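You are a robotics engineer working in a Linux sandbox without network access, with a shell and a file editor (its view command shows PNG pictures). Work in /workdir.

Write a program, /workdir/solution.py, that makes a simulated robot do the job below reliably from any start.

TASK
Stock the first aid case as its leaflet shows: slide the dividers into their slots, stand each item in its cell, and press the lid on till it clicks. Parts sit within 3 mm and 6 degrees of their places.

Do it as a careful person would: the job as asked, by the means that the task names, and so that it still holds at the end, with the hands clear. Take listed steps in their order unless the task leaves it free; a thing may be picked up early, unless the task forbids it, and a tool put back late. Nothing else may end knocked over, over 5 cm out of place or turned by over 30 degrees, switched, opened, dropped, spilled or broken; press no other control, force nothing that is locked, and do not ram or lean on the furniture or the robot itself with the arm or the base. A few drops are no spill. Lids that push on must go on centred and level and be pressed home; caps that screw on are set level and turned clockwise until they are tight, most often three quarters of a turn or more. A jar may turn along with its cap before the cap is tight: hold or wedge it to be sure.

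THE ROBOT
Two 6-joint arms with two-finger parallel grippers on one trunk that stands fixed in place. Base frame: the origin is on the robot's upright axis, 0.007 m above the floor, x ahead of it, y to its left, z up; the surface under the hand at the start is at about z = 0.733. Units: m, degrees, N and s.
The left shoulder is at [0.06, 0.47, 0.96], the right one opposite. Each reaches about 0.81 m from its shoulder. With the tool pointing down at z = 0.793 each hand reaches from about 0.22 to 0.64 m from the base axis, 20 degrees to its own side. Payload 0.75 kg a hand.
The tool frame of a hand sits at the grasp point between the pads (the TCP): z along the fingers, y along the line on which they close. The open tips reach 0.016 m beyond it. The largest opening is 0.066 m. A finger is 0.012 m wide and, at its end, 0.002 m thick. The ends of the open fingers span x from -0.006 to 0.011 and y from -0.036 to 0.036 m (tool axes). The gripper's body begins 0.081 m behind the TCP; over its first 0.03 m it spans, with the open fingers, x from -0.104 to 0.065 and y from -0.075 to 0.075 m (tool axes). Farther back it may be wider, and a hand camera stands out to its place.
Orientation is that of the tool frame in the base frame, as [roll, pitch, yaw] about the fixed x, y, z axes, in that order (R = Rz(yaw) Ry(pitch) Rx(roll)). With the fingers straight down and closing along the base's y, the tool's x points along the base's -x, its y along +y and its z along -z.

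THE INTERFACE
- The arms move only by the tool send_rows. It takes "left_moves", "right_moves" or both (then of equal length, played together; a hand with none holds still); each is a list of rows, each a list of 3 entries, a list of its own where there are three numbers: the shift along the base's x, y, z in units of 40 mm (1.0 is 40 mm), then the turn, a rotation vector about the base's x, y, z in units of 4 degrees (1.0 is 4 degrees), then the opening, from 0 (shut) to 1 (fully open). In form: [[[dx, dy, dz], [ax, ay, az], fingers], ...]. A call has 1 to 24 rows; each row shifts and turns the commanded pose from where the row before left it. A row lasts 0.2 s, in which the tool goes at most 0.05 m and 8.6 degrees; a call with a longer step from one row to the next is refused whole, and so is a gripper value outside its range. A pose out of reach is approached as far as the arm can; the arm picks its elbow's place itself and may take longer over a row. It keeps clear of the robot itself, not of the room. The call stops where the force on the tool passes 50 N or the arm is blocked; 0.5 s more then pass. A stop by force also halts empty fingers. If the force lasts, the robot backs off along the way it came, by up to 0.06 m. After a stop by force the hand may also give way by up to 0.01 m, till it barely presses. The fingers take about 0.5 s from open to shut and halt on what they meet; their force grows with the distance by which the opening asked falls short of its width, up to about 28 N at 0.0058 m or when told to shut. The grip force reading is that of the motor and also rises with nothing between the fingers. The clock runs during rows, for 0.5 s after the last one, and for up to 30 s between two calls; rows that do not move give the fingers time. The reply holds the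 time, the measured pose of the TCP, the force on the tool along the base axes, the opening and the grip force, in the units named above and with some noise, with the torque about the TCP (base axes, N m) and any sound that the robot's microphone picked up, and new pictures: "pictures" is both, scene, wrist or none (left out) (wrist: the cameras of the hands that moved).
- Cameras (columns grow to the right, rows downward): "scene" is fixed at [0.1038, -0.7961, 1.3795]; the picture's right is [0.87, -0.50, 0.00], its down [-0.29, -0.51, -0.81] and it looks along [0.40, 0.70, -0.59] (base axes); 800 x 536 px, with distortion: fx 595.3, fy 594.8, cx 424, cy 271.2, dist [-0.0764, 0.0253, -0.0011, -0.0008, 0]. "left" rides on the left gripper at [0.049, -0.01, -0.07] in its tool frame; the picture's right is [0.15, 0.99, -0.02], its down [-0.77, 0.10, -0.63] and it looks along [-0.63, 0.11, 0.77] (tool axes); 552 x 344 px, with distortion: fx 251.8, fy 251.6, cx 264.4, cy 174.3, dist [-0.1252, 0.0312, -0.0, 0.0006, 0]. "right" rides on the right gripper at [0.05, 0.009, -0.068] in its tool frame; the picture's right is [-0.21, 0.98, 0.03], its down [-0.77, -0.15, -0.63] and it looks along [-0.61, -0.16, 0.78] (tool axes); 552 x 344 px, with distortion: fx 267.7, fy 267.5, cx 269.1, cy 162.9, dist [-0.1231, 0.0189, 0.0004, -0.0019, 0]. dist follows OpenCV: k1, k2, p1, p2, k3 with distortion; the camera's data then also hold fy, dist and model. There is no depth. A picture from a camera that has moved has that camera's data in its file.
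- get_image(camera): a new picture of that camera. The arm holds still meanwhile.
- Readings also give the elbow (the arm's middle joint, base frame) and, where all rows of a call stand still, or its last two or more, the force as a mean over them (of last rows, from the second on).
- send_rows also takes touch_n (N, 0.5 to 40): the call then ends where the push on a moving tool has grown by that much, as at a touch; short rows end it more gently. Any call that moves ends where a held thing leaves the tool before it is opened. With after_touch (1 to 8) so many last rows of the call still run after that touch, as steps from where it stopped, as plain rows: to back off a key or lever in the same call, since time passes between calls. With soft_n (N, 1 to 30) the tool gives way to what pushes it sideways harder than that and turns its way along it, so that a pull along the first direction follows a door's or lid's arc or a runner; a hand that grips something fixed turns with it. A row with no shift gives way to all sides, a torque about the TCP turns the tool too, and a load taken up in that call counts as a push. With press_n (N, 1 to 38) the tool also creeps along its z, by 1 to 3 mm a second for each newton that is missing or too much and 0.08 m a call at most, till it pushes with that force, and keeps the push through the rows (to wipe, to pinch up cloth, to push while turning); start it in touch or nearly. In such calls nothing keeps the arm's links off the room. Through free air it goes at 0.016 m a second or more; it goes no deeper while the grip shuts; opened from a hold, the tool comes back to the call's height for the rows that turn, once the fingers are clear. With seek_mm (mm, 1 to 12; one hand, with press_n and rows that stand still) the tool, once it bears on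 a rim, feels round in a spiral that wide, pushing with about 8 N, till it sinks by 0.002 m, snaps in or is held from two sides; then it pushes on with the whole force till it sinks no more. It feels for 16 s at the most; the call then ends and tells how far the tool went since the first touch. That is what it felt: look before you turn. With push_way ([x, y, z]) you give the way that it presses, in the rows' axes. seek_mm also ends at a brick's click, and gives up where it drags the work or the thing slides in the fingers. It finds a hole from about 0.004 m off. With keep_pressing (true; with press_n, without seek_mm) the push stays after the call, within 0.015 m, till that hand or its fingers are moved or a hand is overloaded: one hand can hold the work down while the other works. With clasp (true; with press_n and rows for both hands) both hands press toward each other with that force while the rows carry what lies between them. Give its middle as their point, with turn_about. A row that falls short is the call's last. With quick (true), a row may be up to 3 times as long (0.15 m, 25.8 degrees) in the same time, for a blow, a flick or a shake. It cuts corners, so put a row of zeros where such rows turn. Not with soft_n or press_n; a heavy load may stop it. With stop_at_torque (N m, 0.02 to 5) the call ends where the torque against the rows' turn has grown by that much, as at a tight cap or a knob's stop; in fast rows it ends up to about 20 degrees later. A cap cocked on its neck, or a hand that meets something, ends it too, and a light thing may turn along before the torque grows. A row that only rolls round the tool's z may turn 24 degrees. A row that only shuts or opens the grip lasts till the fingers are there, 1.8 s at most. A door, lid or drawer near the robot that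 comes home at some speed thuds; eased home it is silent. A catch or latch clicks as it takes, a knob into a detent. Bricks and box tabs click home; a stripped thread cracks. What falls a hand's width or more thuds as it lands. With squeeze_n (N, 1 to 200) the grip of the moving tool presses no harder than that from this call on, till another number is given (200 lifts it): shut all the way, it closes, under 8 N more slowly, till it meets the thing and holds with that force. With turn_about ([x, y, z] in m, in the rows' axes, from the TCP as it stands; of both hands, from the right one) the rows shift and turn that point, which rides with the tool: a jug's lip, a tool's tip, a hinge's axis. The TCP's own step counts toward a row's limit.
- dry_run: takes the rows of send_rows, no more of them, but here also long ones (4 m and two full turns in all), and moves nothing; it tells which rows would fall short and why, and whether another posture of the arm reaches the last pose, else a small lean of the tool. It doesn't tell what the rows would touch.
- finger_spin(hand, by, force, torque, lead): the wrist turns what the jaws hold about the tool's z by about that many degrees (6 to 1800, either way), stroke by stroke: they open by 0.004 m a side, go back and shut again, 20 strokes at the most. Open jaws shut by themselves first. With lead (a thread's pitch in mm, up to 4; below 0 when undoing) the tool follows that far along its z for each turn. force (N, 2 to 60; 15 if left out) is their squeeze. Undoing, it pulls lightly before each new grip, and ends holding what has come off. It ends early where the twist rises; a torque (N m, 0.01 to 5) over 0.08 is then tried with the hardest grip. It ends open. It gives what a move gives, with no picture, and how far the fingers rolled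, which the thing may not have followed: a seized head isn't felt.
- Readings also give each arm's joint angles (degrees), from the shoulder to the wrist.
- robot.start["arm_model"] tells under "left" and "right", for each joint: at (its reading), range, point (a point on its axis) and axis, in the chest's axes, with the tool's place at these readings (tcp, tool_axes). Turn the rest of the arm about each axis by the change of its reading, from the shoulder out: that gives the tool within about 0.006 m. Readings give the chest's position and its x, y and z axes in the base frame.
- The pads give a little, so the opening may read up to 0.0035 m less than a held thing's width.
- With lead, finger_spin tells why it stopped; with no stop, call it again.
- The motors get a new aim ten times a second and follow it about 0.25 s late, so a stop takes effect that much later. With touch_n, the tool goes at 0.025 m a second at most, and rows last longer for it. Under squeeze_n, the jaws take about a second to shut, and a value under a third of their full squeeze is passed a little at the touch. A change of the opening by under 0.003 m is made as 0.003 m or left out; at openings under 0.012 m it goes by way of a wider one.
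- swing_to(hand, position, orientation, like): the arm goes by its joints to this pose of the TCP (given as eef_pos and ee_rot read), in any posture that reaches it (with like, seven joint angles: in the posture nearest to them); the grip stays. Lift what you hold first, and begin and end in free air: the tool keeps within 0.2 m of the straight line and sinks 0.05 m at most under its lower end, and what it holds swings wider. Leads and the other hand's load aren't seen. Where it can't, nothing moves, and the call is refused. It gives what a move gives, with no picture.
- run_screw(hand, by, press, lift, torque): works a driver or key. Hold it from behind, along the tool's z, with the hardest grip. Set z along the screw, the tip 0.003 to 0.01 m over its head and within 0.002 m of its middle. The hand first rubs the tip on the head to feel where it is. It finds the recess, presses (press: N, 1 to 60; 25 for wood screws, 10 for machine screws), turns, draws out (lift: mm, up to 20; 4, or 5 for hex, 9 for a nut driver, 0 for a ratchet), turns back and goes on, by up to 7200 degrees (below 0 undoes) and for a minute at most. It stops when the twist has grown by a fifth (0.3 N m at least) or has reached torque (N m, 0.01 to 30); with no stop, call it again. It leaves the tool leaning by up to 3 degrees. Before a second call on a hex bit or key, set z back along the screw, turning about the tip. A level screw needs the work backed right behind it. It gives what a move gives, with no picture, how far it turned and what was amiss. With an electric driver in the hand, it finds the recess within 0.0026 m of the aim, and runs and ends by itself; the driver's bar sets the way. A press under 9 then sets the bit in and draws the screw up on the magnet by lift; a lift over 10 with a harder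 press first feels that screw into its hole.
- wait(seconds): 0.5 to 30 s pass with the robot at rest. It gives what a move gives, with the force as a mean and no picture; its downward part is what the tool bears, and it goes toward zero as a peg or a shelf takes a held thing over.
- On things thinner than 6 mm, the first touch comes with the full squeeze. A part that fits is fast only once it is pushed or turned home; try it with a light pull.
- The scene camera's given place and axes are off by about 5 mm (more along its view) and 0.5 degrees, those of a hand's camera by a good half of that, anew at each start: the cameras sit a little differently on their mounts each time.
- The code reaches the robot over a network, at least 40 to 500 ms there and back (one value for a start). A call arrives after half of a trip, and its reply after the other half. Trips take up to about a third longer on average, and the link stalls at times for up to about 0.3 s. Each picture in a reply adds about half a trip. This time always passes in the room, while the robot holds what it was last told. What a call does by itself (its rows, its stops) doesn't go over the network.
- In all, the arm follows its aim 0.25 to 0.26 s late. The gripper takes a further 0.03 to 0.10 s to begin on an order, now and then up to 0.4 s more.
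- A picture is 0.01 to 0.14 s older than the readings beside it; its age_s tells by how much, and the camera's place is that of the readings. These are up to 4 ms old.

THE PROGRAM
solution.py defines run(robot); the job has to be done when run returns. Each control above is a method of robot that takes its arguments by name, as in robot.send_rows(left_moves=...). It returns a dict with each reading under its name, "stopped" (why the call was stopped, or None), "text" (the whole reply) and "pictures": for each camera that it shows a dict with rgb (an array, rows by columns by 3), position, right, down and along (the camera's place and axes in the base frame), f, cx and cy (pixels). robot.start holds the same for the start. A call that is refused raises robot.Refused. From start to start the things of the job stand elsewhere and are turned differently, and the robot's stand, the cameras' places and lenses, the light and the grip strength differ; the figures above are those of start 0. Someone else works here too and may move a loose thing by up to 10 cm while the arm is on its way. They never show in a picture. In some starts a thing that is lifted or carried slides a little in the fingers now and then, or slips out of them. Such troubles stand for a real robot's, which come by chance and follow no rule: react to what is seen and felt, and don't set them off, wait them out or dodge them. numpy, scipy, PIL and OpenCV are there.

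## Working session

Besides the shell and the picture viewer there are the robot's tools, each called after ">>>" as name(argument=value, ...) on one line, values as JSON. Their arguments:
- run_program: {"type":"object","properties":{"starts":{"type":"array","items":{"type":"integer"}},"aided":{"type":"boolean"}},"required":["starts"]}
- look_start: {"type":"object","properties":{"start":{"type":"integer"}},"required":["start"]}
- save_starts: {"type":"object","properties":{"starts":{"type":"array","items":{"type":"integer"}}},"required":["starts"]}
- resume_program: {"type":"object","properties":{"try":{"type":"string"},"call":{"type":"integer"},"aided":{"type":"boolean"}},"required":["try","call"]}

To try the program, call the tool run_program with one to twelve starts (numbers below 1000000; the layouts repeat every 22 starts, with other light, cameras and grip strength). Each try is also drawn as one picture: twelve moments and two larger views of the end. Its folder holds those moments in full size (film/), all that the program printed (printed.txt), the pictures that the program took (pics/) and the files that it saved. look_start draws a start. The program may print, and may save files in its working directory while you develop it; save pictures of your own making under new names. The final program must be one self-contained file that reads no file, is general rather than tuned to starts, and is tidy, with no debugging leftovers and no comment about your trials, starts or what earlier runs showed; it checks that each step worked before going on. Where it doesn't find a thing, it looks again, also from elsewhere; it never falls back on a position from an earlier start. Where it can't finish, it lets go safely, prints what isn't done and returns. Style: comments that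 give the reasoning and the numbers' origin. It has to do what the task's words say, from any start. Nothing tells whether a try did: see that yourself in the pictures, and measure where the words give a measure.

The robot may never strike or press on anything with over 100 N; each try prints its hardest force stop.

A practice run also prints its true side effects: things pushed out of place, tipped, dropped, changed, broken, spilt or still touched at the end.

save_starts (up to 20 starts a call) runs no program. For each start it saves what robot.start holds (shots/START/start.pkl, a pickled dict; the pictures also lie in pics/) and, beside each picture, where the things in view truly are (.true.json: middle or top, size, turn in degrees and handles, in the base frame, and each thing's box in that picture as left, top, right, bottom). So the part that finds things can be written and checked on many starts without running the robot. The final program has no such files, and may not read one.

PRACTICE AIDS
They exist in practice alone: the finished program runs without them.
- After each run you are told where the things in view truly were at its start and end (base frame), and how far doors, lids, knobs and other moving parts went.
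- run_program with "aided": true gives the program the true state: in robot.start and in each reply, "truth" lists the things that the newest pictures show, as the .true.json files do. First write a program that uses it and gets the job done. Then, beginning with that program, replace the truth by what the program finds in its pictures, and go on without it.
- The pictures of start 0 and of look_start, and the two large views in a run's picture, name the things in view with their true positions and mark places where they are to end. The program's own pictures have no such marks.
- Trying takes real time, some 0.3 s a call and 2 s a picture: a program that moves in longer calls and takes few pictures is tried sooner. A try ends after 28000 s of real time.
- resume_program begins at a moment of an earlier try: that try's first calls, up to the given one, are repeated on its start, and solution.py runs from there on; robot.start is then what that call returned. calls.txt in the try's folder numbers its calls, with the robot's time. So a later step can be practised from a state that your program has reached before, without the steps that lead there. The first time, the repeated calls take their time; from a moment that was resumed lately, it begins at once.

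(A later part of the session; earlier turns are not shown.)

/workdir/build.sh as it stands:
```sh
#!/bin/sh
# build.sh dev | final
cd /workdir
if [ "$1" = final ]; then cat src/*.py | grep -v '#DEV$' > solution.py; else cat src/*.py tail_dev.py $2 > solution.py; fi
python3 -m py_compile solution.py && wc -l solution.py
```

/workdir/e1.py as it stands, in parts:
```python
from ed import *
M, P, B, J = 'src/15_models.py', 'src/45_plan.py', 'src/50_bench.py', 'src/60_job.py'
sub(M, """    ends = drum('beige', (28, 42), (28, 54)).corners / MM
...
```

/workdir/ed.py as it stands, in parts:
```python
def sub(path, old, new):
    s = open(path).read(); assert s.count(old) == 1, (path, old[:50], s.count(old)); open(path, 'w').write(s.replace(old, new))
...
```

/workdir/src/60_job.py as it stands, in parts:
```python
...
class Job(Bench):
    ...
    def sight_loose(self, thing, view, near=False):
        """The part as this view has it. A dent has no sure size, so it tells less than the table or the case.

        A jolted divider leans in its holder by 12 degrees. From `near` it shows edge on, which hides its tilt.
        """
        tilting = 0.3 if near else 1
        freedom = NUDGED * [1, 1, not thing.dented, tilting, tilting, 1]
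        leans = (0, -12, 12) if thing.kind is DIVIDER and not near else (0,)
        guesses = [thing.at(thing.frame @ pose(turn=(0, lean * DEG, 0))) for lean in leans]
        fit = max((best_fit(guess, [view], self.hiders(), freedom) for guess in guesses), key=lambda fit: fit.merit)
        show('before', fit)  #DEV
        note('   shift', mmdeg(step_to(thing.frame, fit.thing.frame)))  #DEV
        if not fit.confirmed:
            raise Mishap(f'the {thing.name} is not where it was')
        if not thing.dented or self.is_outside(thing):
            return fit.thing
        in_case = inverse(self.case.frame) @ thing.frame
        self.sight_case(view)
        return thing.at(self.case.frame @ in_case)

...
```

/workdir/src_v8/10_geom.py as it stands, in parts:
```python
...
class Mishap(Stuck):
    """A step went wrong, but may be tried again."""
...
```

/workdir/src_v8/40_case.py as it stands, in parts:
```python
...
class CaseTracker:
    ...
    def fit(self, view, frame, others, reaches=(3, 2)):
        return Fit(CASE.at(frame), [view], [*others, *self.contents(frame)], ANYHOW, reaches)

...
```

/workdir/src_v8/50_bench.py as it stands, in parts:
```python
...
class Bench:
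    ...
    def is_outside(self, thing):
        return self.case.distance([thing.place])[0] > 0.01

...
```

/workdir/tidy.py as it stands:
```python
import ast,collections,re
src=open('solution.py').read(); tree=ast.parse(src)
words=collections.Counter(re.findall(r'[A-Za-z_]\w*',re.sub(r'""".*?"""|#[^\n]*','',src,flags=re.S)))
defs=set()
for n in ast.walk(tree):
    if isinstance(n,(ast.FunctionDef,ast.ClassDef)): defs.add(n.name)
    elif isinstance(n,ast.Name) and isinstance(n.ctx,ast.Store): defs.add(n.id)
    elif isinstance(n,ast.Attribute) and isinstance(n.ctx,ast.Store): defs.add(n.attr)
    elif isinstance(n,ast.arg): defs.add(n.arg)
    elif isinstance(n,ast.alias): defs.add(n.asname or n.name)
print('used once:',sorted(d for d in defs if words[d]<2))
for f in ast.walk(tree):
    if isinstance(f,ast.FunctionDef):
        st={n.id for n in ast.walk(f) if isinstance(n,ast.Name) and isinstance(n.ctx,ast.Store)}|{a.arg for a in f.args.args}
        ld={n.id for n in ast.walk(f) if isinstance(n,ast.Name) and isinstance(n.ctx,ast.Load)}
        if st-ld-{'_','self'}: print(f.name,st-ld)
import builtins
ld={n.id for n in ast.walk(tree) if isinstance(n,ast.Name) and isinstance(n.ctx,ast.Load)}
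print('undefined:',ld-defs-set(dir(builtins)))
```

```bash
cd /workdir && for d in runs/081_*; do echo $d; grep -A4 'take elastic' $d/log.txt | grep 'fit before' | awk '{printf "%s %s %s | ", $(NF-2), $(NF-1), $NF} END {print ""}'; done; grep -c 'take elastic' runs/0[5-7]*/log.txt | awk -F: '{c[$2]++} END {for (k in c) print k, c[k]}'; cat runs/0{66,68,74,80}_*/printed.txt | grep -v '^The case is stocked' | cut -c1-100 | sort | uniq -c | sort -rn | head -30
```

```text
runs/081_start244
s0.79 c0.94 n205 | s0.80 c0.98 n198 | s0.70 c0.99 n83 | s0.61 c0.98 n86 | 
runs/081_start251
s0.68 c0.99 n134 | s0.91 c0.99 n115 | s0.54 c0.98 n80 | s0.71 c0.96 n61 | 
runs/081_start274
s0.76 c1.00 n211 | s0.72 c1.00 n207 | s0.75 c0.94 n73 | s0.58 c0.93 n74 | 
runs/081_start340
s0.76 c0.99 n214 | s0.69 c0.99 n209 | s0.62 c0.94 n74 | s0.60 c0.95 n75 | 
runs/081_start341
s0.80 c0.96 n185 | s0.76 c0.98 n188 | s0.81 c0.97 n80 | s0.71 c0.97 n84 | 
runs/081_start342
s0.66 c0.93 n199 | s0.54 c0.94 n117 | s0.39 c0.88 n79 | s0.64 c1.00 n78 | s0.39 c0.88 n87 | s0.59 c0.95 n82 | s0.40 c0.88 n89 | s0.60 c0.94 n82 | s0.45 c0.87 n92 | s0.60 c0.94 n75 | 
runs/081_start343
s0.83 c0.99 n199 | s0.81 c0.98 n201 | s0.79 c0.94 n76 | s0.72 c0.96 n71 | 
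runs/081_start344
s0.73 c0.98 n197 | s0.71 c0.99 n202 | s0.56 c0.99 n78 | s0.58 c0.99 n76 | 
runs/081_start345
s0.74 c0.97 n159 | s0.71 c0.99 n112 | s0.69 c0.93 n78 | s0.58 c0.93 n77 | 
runs/081_start346
s0.84 c0.88 n187 | s0.83 c0.93 n191 | s0.63 c0.98 n83 | s0.59 c0.96 n79 | 
0 5
1 42
2 2
3 9
4 1
      4 Trying again, as the divider is not where it was.
      3 Trying again, as the lid cannot be put in as it is held.
      3 Trying again, as the elastic bandage has shifted in its cell.
      3 Trying again, as the divider does not go into its slot.
      3 Trying again, as no grip takes the divider to its place.
      2 Trying again, as the gauze pad box has shifted in its cell.
      2 Trying again, as the gauze pad box cannot be put in as it is held.
      2 Trying again, as the eye wash bottle is not where it was.
      2 Trying again, as the burn gel jar is not where it was.
      2 Trying again, as the burn gel jar has slipped from the fingers.
      1 Trying again, as the gauze pad box is not where it was.
      1 Trying again, as the exam glove box is not where it was.
      1 Trying again, as the divider cannot be put in as it is held.
      1 Trying again, as the cotton ball jar has slipped from the fingers.
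      1 Trying again, as the bandage strip box has shifted in its cell.
      1 Trying again, as the alcohol wipe box is not where it was.
      1 Not done, as the divider would not go into its place. Still to be put in place: divider, divider, el
```

```bash
cd /workdir && ls runs/080_start244 runs/081_start342; cat runs/080_start244/printed.txt; wc -l runs/080_start244/calls.txt; grep -n -i 'stop' runs/080_start244/calls.txt | cut -c1-250 | head; tail -25 runs/080_start244/calls.txt | cut -c1-200; cat tail_dev.py; cat resume.txt force.txt stop_at.txt
```

```text
runs/080_start244:
calls.txt
film
film.png
pics
printed.txt
solution.py

runs/081_start342:
calls.txt
film
film.png
log.txt
pics
printed.txt
replies.pkl
roll.pkl
solution.py
state113.pkl
state147.pkl
state175.pkl
state199.pkl
state224.pkl
state249.pkl
state27.pkl
state300.pkl
state301.pkl
state306.pkl
state337.pkl
state338.pkl
state370.pkl
state371.pkl
state401.pkl
state404.pkl
state436.pkl
state68.pkl
state90.pkl
The case is stocked, its lid has clicked home, and the hands are clear.
553 runs/080_start244/calls.txt
529 1473.6 s send_rows
530 1475.0 s send_rows
531 1478.1 s send_rows
532 1481.2 s send_rows
533 1484.3 s send_rows
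534 1487.4 s send_rows
535 1490.4 s send_rows
536 1496.3 s send_rows
537 1499.8 s send_rows
538 1501.6 s send_rows
539 1503.5 s send_rows
540 1505.4 s send_rows
541 1507.7 s send_rows
542 1509.5 s send_rows
543 1511.8 s send_rows
544 1514.1 s send_rows
545 1515.8 s send_rows
546 1517.7 s send_rows
547 1519.4 s send_rows
548 1521.7 s send_rows
549 1523.7 s send_rows
550 1524.9 s send_rows
551 1527.2 s send_rows
552 1533.0 s send_rows
553 1536.1 s send_rows


# ---- development only ----
import os, pickle, time, traceback
np.set_printoptions(precision=1, suppress=True, linewidth=220)
class Dev:
    calls = 0; shots = 0; log = None; truth = {}; t = 0; pics = 0; fits = []
def note(*a):
    Dev.log = Dev.log or open('log.txt', 'w')
    print('%3d' % Dev.calls, *a, file=Dev.log, flush=True)
def brief(F):
    return '(%.1f %.1f %.1f y%.1f t%.1f)' % (*F[:3, 3] / MM, yaw_of(F) / DEG, tilt_of(F) / DEG)
def mmdeg(step):
    return step / spread(MM, DEG)
def overlay(view, things, others=()):
    im = cv2.resize(view.raw[..., ::-1].copy(), None, fx=1.5, fy=1.5, interpolation=cv2.INTER_CUBIC)
    for t in things:
        o = Outline(view, t, [x for x in [*things, *others] if x is not t])
        for u in (o.pixels if o.count else []): cv2.circle(im, tuple(np.round((u + .5) * 1.5 - .5).astype(int).tolist()), 1, (0, 255, 0) if t.colour in ('orange', 'red', 'pink') else (0, 0, 255), -1)
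    return im
def show(tag, fit, save=True):
    note('   fit', tag, brief(fit.thing.frame), 's%.2f c%.2f n%d' % (fit.support, fit.colouring, fit.count))
    for v in fit.views:
        if not hasattr(v, 'png'): v.png = cv2.imencode('.png', v.raw)[1]
    Dev.fits.append(dict(call=Dev.calls, tag=tag, name=fit.thing.name, frame=fit.thing.frame, guess=fit.guess, support=fit.support, others=[(t.name, t.frame) for t in fit.others], truth=Dev.truth,
        views=[dict(png=v.png, side=v.arm.side, white=v.arm.white, mount=v.arm.mount, tool=v.tool, gap=v.gap, focal=v.focal, centre=v.centre, distortion=v.distortion) for v in fit.views]))
    if save:
        for v in fit.views[-2:]:
            Dev.shots += 1; cv2.imwrite('d%03d_%03d_%s.jpg' % (Dev.calls, Dev.shots, tag.split()[0]), overlay(v, [fit.thing], fit.others))
def show_all(views, things):
    for v in views:
        Dev.shots += 1; cv2.imwrite('d%03d_%03d_all.jpg' % (Dev.calls, Dev.shots), overlay(v, things))
class Saver(pickle.Pickler):
    def persistent_id(self, o):
        if isinstance(o, Tap): return 'robot'
        if isinstance(o, type) and globals().get(o.__name__) is o: return o.__name__
        return SHARED.get(id(o))
SHARED = {id(getattr(p, k) if k else p): (i, k) for i, p in enumerate([CASE, DIVIDER, LID, *ITEMS, ITEMS[6].squeezed]) for k in ('', 'solids', 'grips', 'widths', 'drawbacks')}
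SAME = lambda part: part
def checkpoint(job):
    Dev.job = job
    note('CHECKPOINT', len(job.empty_seats), 'cpu %.0f' % time.process_time())
    Saver(open('state%d.pkl' % Dev.calls, 'wb')).dump(job)
    if len(job.empty_seats) <= STOP_AT: raise Stuck('stop')
FORCE = int(open('/workdir/force.txt').read())
STOP_AT = int(open('/workdir/stop_at.txt').read())
def restore(job, robot):
    if robot.start['t'] < .5: return job
    import glob
    for folder, call, *code in (l.split() for l in open('/workdir/resume.txt')):
        class Loader(pickle.Unpickler):
            def persistent_load(self, k):
                if k == 'robot': return robot
                if isinstance(k, str): return globals()[k]
                p = [CASE, DIVIDER, LID, *ITEMS, ITEMS[6].squeezed][k[0]]
                return getattr(p, k[1]) if k[1] else p
        old = Loader(open(f'/workdir/runs/{folder}/state{call}.pkl', 'rb')).load()
        if all(np.linalg.norm(a.reading[:3, 3] - b.reading[:3, 3]) < .004 for a, b in zip(old.arms, job.arms)):
            Dev.calls = int(call); note('restored', folder, call); exec(' '.join(code), globals(), dict(job=old)); return old
    raise RuntimeError('no state')
def truth_report():
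    T = Dev.truth; c = [t for t in T if t['name'] == 'first aid case']
    if not c: return
    F = upright(*c[0]['centre'][:2], c[0]['foot_top_z'][0], c[0]['yaw'] * DEG); s = ''
    for t in T:
        p = carry(inverse(F), t['centre']) / MM
        if t is not c[0] and abs(p[0]) < 135 and abs(p[1]) < 75: s += ' %s%s/%s' % (t['name'][:3], p.round().astype(int), t.get('tilt'))
    note('   truth', brief(F), s)
def compare(thing, seen):
    T = Dev.truth; c = [t for t in T if t['name'] == 'first aid case']
    mine = carry(inverse(seen), thing.middle) / MM; rel = inverse(seen) @ thing.frame
    if not c: return
    F = upright(*c[0]['centre'][:2], c[0]['foot_top_z'][0], c[0]['yaw'] * DEG)
    if abs(wrap(yaw_of(F) - yaw_of(seen))) > 2: F = F @ upright(0, 0, 0, np.pi)
    t = min((t for t in T if t is not c[0]), key=lambda t: np.linalg.norm(carry(inverse(F), t['centre']) / MM - mine), default=None)
    if t: note('   truth', t['name'], carry(inverse(F), t['centre']) / MM, 'tilt', t.get('tilt'), 'yaw %.0f' % wrap(t.get('yaw', 0) - yaw_of(F) / DEG, 180), 'mine', mine, 'tilt %.1f yaw %.1f' % (tilt_of(rel) / DEG, wrap(yaw_of(rel) / DEG, 180)))
class Tap:
    def __init__(self, robot):
        self.robot, self.start, self.Refused, self.replies = robot, robot.start, robot.Refused, []
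    def __getattr__(self, name):
        def call(**k):
            r = getattr(self.robot, name)(**k); Dev.calls += 1
            c = dict(r); c['pictures'] = {n: {**p, 'rgb': cv2.imencode('.png', np.asarray(p['rgb']))[1]} for n, p in (r.get('pictures') or {}).items()}
            self.replies.append((name, k, c))
            if r.get('stopped'): note('STOPPED', r['stopped'])
            extra = [l for l in r.get('text', '').split('\n') if not l.startswith(('t:', 'left', 'right', 'chest', 'truth', 'stops so far', 'stopped in'))]
            if extra: note('TEXT', ' / '.join(extra)[:300])
            if 'truth' in r and r['truth']: Dev.truth = r['truth']
            return r
        return call
def final_errors(tap):
    """true offsets from the seats at the end; the case's yaw is refined by the dividers"""
    seats = Dev.job.seats; T = tap.get_image(camera='scene').get('truth')
    if not T or not seats: return
    job = Dev.job
    if not job.empty_seats:
        for x, sight in ((0.16, (15, 0, 0)), (0.2, (25, 30, 0))):
            if len({t['name'] for t in T if 'divider' not in t['name']} & {i.name for i in ITEMS}) == 10: break
            job.look(job.right, carry(job.case.frame, [x, 0.05, 0.06]), 0.18, sight)
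            T = T + [t for t in Dev.truth if t['name'] not in {u['name'] for u in T}]
        note('LISTED', [t['name'] for t in T[16:]])
    c = [t for t in T if t['name'] == 'first aid case'][0]
    def errors(F):
        out = []
        for t in T:
            same = [s for s in seats if s.name in t['name'] and t is not c]
            if same: out.append((t['name'], min(((carry(inverse(F), t['centre']) - s.middle) / MM for s in same), key=np.linalg.norm), t))
        return out
    F = min((upright(*c['centre'][:2], c['foot_top_z'][0], (c['yaw'] + d + h) * DEG) for d in np.linspace(-.5, .5, 11) for h in (0, 180)), key=lambda F: sum(min(e @ e, 9) * (1 if 'divider' in n else .1) for n, e, _ in errors(F)))
    note('FINAL', ' '.join('%s%s' % (n[:3], (e[:2].round(1).tolist() if abs(e[2]) < 1.5 else e.round(1).tolist())) + ('y%.0f' % y if 'box' in n and abs(y := wrap(t.get('yaw', 0) - c['yaw'], 180)) > 2 else '') + ('t%s' % t['tilt'] if t.get('tilt') else '') for n, e, t in errors(F) if np.linalg.norm(e) > 1.8 or (t.get('tilt') or 0) > 3 or 'box' in n and abs(wrap(t.get('yaw', 0) - c['yaw'], 180)) > 2).replace(', ', ','))
plain_run = run
def run(robot):
    tap = Tap(robot)
    try:
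        plain_run(tap)
        if type(robot).__name__ != 'Replay': final_errors(tap)
    except Exception:
        note(traceback.format_exc()); print(traceback.format_exc()[-600:])
    if type(robot).__name__ != 'Replay':
        pickle.dump((robot.start, tap.replies), open('replies.pkl', 'wb')); pickle.dump(Dev.fits, open('fits.pkl', 'wb'))
    print('calls', Dev.calls, 'cpu %.0f' % time.process_time())
062_start333 98 job.inspect(job.right,[job.seats[1]],0.2)
0
-1
```

```bash
cd /workdir && grep -n 'take elastic\|CHECKPOINT\|MISHAP' runs/081_start342/log.txt | sed -n '1,60p' | cut -c1-160; cat ed.py
```

```text
49: 27 CHECKPOINT 19 cpu 75
110: 68 CHECKPOINT 18 cpu 83
141: 90 CHECKPOINT 17 cpu 86
173:113 CHECKPOINT 16 cpu 88
208:147 CHECKPOINT 15 cpu 91
242:175 CHECKPOINT 14 cpu 93
275:199 CHECKPOINT 13 cpu 96
308:224 CHECKPOINT 12 cpu 99
341:249 CHECKPOINT 11 cpu 101
369:266 take elastic bandage left (373.2 328.2 752.2 y32.8 t0.0) cost 2.3 tip [ 0.  0. 43.] axis [ 42.3   0.  -90.6]
424:300 CHECKPOINT 11 cpu 116
425:300 take elastic bandage left (533.9 18.6 754.1 y-27.3 t1.6) cost 0.3 tip [ 0.  0. 43.] axis [ 42.3   0.  -90.6]
428:301 MISHAP the elastic bandage is not where it was
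429:301 CHECKPOINT 11 cpu 116
442:306 MISHAP no grip takes the elastic bandage to its place
443:306 CHECKPOINT 11 cpu 157
456:309 take elastic bandage left (532.9 11.5 750.8 y153.8 t8.5) cost 1.5 tip [ 0.  0. 43.] axis [-42.3   0.  -90.6]
504:337 CHECKPOINT 11 cpu 197
505:337 take elastic bandage left (533.2 21.7 753.7 y-22.9 t1.1) cost 0.3 tip [ 0.  0. 43.] axis [ 42.3   0.  -90.6]
508:338 MISHAP the elastic bandage is not where it was
509:338 CHECKPOINT 11 cpu 197
522:343 take elastic bandage left (538.3 25.5 751.7 y156.6 t7.5) cost 1.8 tip [ 0.  0. 43.] axis [-42.3   0.  -90.6]
569:370 CHECKPOINT 11 cpu 233
570:370 take elastic bandage left (529.9 21.4 753.1 y-28.1 t1.5) cost 0.2 tip [ 0.  0. 43.] axis [ 42.3   0.  -90.6]
573:371 MISHAP the elastic bandage is not where it was
574:371 CHECKPOINT 11 cpu 233
587:376 take elastic bandage left (534.7 25.1 750.7 y154.6 t6.0) cost 1.7 tip [ 0.  0. 43.] axis [-42.3   0.  -90.6]
632:401 CHECKPOINT 11 cpu 269
633:401 take elastic bandage left (530.7 24.1 752.9 y-27.4 t1.8) cost 0.1 tip [ 0.  0. 43.] axis [ 42.3   0.  -90.6]
640:404 MISHAP the elastic bandage is not where it was
641:404 CHECKPOINT 11 cpu 271
654:409 take elastic bandage left (532.6 26.2 750.6 y150.4 t3.2) cost 1.0 tip [ 0.  0. 43.] axis [-34.2   0.  -94. ]
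701:436 CHECKPOINT 11 cpu 308
def sub(path, old, new):
    s = open(path).read(); assert s.count(old) == 1, (path, old[:50], s.count(old)); open(path, 'w').write(s.replace(old, new))
def between(path, a, b, new):
    s = open(path).read(); i = s.index(a); j = s.index(b, i + 1) if b else len(s); open(path, 'w').write(s[:i] + new + s[j:])
```

```bash
cd /workdir && sed -n '424,458p;632,642p' runs/081_start342/log.txt | cut -c1-170
```

```text
300 CHECKPOINT 11 cpu 116
300 take elastic bandage left (533.9 18.6 754.1 y-27.3 t1.6) cost 0.3 tip [ 0.  0. 43.] axis [ 42.3   0.  -90.6]
301    fit before (536.3 20.3 754.1 y-25.4 t1.7) s0.39 c0.88 n79
301    shift [ 2.5  1.7  0.   0.1 -0.1  1.8]
301 MISHAP the elastic bandage is not where it was
301 CHECKPOINT 11 cpu 116
303 SEARCH ['elastic bandage'] [477.1  39.1 892.8]
306    fit elastic bandage (533.1 18.0 752.2 y151.6 t0.0) s0.62 c0.90 n146
306    fit elastic bandage (702.5 -25.6 751.0 y165.4 t0.0) s0.64 c0.67 n70
306    fit elastic bandage (528.8 15.9 753.4 y-0.4 t0.0) s0.53 c0.69 n331
306    fit elastic bandage (689.3 -68.6 747.5 y88.9 t0.0) s0.32 c0.98 n73
306    fit elastic bandage (371.5 -162.5 753.7 y93.3 t0.0) s0.32 c0.90 n38
306    fit elastic bandage (686.8 -69.0 750.6 y1.5 t0.0) s0.23 c0.89 n135
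306    fit elastic bandage (338.0 -36.5 744.7 y1.4 t0.0) s0.25 c0.83 n143
306    fit elastic bandage (333.9 -33.2 749.7 y94.5 t0.0) s0.21 c0.90 n83
306    fit elastic bandage (339.1 -116.0 752.9 y-1.4 t0.0) s0.16 c0.90 n234
306    fit elastic bandage (641.9 63.9 750.7 y-1.1 t0.0) s0.13 c0.59 n267
306    fit elastic bandage (724.1 -82.3 787.4 y77.3 t101.2) s0.54 c0.98 n108
306 MISHAP no grip takes the elastic bandage to its place
306 CHECKPOINT 11 cpu 157
306 SEARCH ['elastic bandage'] [394.2  61.1 946.2]
309    fit elastic bandage (535.3 18.1 750.5 y146.6 t0.0) s0.62 c0.89 n105
309    fit elastic bandage (535.3 15.3 747.2 y1.8 t0.0) s0.54 c0.70 n202
309    fit elastic bandage (321.0 -183.6 747.6 y96.0 t0.0) s0.24 c1.00 n49
309    fit elastic bandage (312.8 -87.5 746.1 y98.7 t0.0) s0.25 c1.00 n70
309    fit elastic bandage (342.8 -30.8 746.3 y89.0 t0.0) s0.35 c0.70 n97
309    fit elastic bandage (308.7 -39.5 747.9 y93.8 t0.0) s0.23 c0.96 n76
309    fit elastic bandage (272.4 -25.9 751.1 y-0.2 t0.0) s0.20 c0.73 n247
309    fit elastic bandage (348.7 -122.2 747.0 y-0.9 t0.0) s0.16 c0.77 n188
309    fit elastic bandage (328.1 141.5 751.5 y-1.4 t0.0) s0.06 c0.96 n397
309    fit elastic bandage (343.6 254.8 751.8 y0.7 t0.0) s0.08 c0.53 n170
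309    fit elastic bandage (532.9 11.5 750.8 y153.8 t8.5) s0.67 c0.89 n115
309 take elastic bandage left (532.9 11.5 750.8 y153.8 t8.5) cost 1.5 tip [ 0.  0. 43.] axis [-42.3   0.  -90.6]
311    fit before (531.8 11.2 750.8 y148.9 t8.5) s0.64 c1.00 n78
311    shift [-1.2 -0.3  0.  -0.  -0.1 -4.8]
401 CHECKPOINT 11 cpu 269
401 take elastic bandage left (530.7 24.1 752.9 y-27.4 t1.8) cost 0.1 tip [ 0.  0. 43.] axis [ 42.3   0.  -90.6]
402    fit before (530.4 26.0 752.9 y147.5 t2.3) s0.45 c0.87 n92
402    shift [-0.2  1.9  0.   0.   0.7 -5.1]
402    fit case (430.2 53.0 748.1 y5.9 t0.2) s0.68 c0.84 n272
402    surprise 0.9
404    fit before (531.8 25.4 752.9 y151.3 t1.8) s0.32 c0.91 n92
404    shift [ 1.4  0.9  0.   0.   0.  -1. ]
404 MISHAP the elastic bandage is not where it was
404 CHECKPOINT 11 cpu 271
406 SEARCH ['elastic bandage'] [528.9  28.6 869.4]
```

```bash
cd /workdir && python3 - <<'EOF'
from ed import sub
sub('src/60_job.py', '''        if not fit.confirmed:
            raise Mishap(f'the {thing.name} is not where it was')
        if not thing.dented or self.is_outside(thing):
            return fit.thing
''', '''        dented_in_cell = thing.dented and not self.is_outside(thing)
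        if not (fit.confirmed or dented_in_cell and fit.colouring > 0.7):       # nothing else there is beige
            raise Mishap(f'the {thing.name} is not where it was')
        if not dented_in_cell:
            return fit.thing
''')
EOF
echo "081_start342 300" > resume.txt; echo 10 > stop_at.txt; echo 3 > force.txt; ./build.sh dev
```

```text
2348 solution.py
```

>>> resume_program(try="081_start342", call=300, aided=true)

```text
start 342: the program ran to its end; ended at 938 s after 46 calls; force stops 0; side effects: none; picture: runs/082_start342/film.png
truly, at the start (base frame, m): first aid case middle [0.533, 0.135, 0.767], turned -82.0 degrees; case divider middle [0.4, -0.086, 0.775], turned 91.0 degrees; case divider middle [0.4, -0.137, 0.775], turned 93.0 degrees; case divider middle [0.395, -0.205, 0.775], turned 96.0 degrees; case divider middle [0.393, -0.263, 0.775], turned 99.0 degrees; case divider middle [0.454, -0.073, 0.775], turned 87.0 degrees; case divider middle [0.477, -0.157, 0.775], turned 92.0 degrees; case divider middle [0.474, -0.237, 0.775], turned 72.0 degrees; case divider middle [0.456, -0.296, 0.775], turned 83.0 degrees; eye wash bottle middle [0.434, 0.376, 0.787], turned -126.0 degrees; burn gel jar middle [0.464, 0.523, 0.781], turned 114.0 degrees; bandage strip box middle [0.542, 0.363, 0.786], turned -102.0 degrees; gauze pad box middle [0.529, 0.544, 0.782], turned 144.0 degrees; elastic bandage middle [0.368, 0.33, 0.781]; exam glove box middle [0.526, 0.43, 0.784], turned 102.0 degrees; iodine bottle middle [0.433, 0.478, 0.788], turned 38.0 degrees
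truly, at the end (base frame, m): first aid case middle [0.429, 0.049, 0.767], turned 4.0 degrees; case divider middle [0.376, 0.08, 0.777], turned -176.0 degrees; case divider middle [0.476, 0.088, 0.777], turned -176.0 degrees; case divider middle [0.406, 0.012, 0.777], turned -176.0 degrees; case divider middle [0.506, 0.02, 0.777], turned -176.0 degrees; case divider middle [0.426, 0.084, 0.777], turned -176.0 degrees; case divider middle [0.357, 0.009, 0.777], turned -176.0 degrees; case divider middle [0.526, 0.091, 0.777], turned -176.0 degrees; case divider middle [0.431, 0.014, 0.777], turned -176.0 degrees; eye wash bottle middle [0.434, 0.376, 0.787], turned -126.0 degrees; burn gel jar middle [0.464, 0.523, 0.781], turned 114.0 degrees; gauze pad box middle [0.529, 0.544, 0.782], turned 144.0 degrees; elastic bandage middle [0.531, 0.022, 0.782]; exam glove box middle [0.526, 0.43, 0.784], turned 102.0 degrees; iodine bottle middle [0.433, 0.478, 0.788], turned 38.0 degrees; cotton ball jar middle [0.38, 0.538, 0.781], turned 38.0 degrees
Not done, as stop. Still to be put in place: exam glove box, iodine bottle, cotton ball jar, cold spray can, alcohol wipe box, eye wash bottle, burn gel jar, bandage strip box, gauze pad box, lid.
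calls 346 cpu 22
```

```bash
cd /workdir && grep 'take \|fit before\|MISHAP\|truth ela\|UNSEATED' runs/082_start342/log.txt | cut -c1-150; echo -1 > stop_at.txt; echo 0 > force.txt; ./build.sh final; python3 tidy.py; awk 'length>120' solution.py; diff solution.py final_v6.py
```

```text
300 take elastic bandage left (533.9 18.6 754.1 y-27.3 t1.6) cost 0.3 tip [ 0.  0. 43.] axis [ 42.3   0.  -90.6]
301    fit before (535.4 20.9 754.1 y-27.4 t1.5) s0.37 c0.87 n87
303    fit before (532.4 20.0 754.1 y-25.9 t1.6) s0.39 c0.84 n93
313    truth elastic bandage [ 97.9 -33.9  33. ] tilt None yaw -4 mine [ 98.  -34.1  33.1] tilt 1.4 yaw -33.7
314    truth elastic bandage [ 97.9 -33.9  33. ] tilt None yaw -4 mine [ 98.1 -33.9  32.9] tilt 1.3 yaw -30.2
315    truth elastic bandage [ 97.9 -33.9  33. ] tilt None yaw -4 mine [ 97.9 -34.   32.9] tilt 1.5 yaw -31.2
315 UNSEATED elastic bandage
315 take elastic bandage left (530.2 19.4 753.8 y-27.4 t1.5) cost 0.3 tip [ 0.  0. 43.] axis [ 42.3   0.  -90.6]
316    fit before (529.0 20.0 753.8 y-25.3 t1.8) s0.50 c0.85 n87
318    fit before (529.9 20.3 753.8 y-26.4 t1.6) s0.34 c0.89 n91
329    truth elastic bandage [ 98.8 -35.   33. ] tilt None yaw -4 mine [ 98.7 -34.9  32.8] tilt 0.9 yaw -35.3
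330    truth elastic bandage [ 98.8 -35.   33. ] tilt None yaw -4 mine [ 99.5 -35.1  31.9] tilt 1.3 yaw -31.5
331    truth elastic bandage [ 98.8 -35.   33. ] tilt None yaw -4 mine [ 99.7 -35.2  32. ] tilt 1.9 yaw -31.9
331 UNSEATED elastic bandage
331 take elastic bandage left (532.2 18.5 752.9 y-28.0 t1.9) cost 0.3 tip [ 0.  0. 43.] axis [ 42.3   0.  -90.6]
332    fit before (531.4 19.0 752.9 y-25.1 t2.0) s0.51 c0.85 n87
334    fit before (531.8 19.1 752.9 y-27.3 t2.0) s0.35 c0.88 n94
343    truth elastic bandage [ 99.9 -34.   33. ] tilt None yaw -4 mine [ 99.2 -34.1  32.7] tilt 0.6 yaw -35.3
344    truth elastic bandage [ 99.9 -34.   33. ] tilt None yaw -4 mine [100.1 -34.   31.8] tilt 1.4 yaw -29.9
2176 solution.py
used once: ['run']
undefined: {'refusal', 'trouble', 'mishap'}
1795,1796c1795
<         dented_in_cell = thing.dented and not self.is_outside(thing)
<         if not (fit.confirmed or dented_in_cell and fit.colouring > 0.7):       # nothing else there is beige
---
>         if not fit.confirmed:
1798c1797
<         if not dented_in_cell:
---
>         if not thing.dented or self.is_outside(thing):
```

```bash
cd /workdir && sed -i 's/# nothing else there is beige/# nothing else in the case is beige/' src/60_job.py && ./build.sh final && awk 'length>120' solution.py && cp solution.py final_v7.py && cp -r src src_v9
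```

```text
2176 solution.py
```

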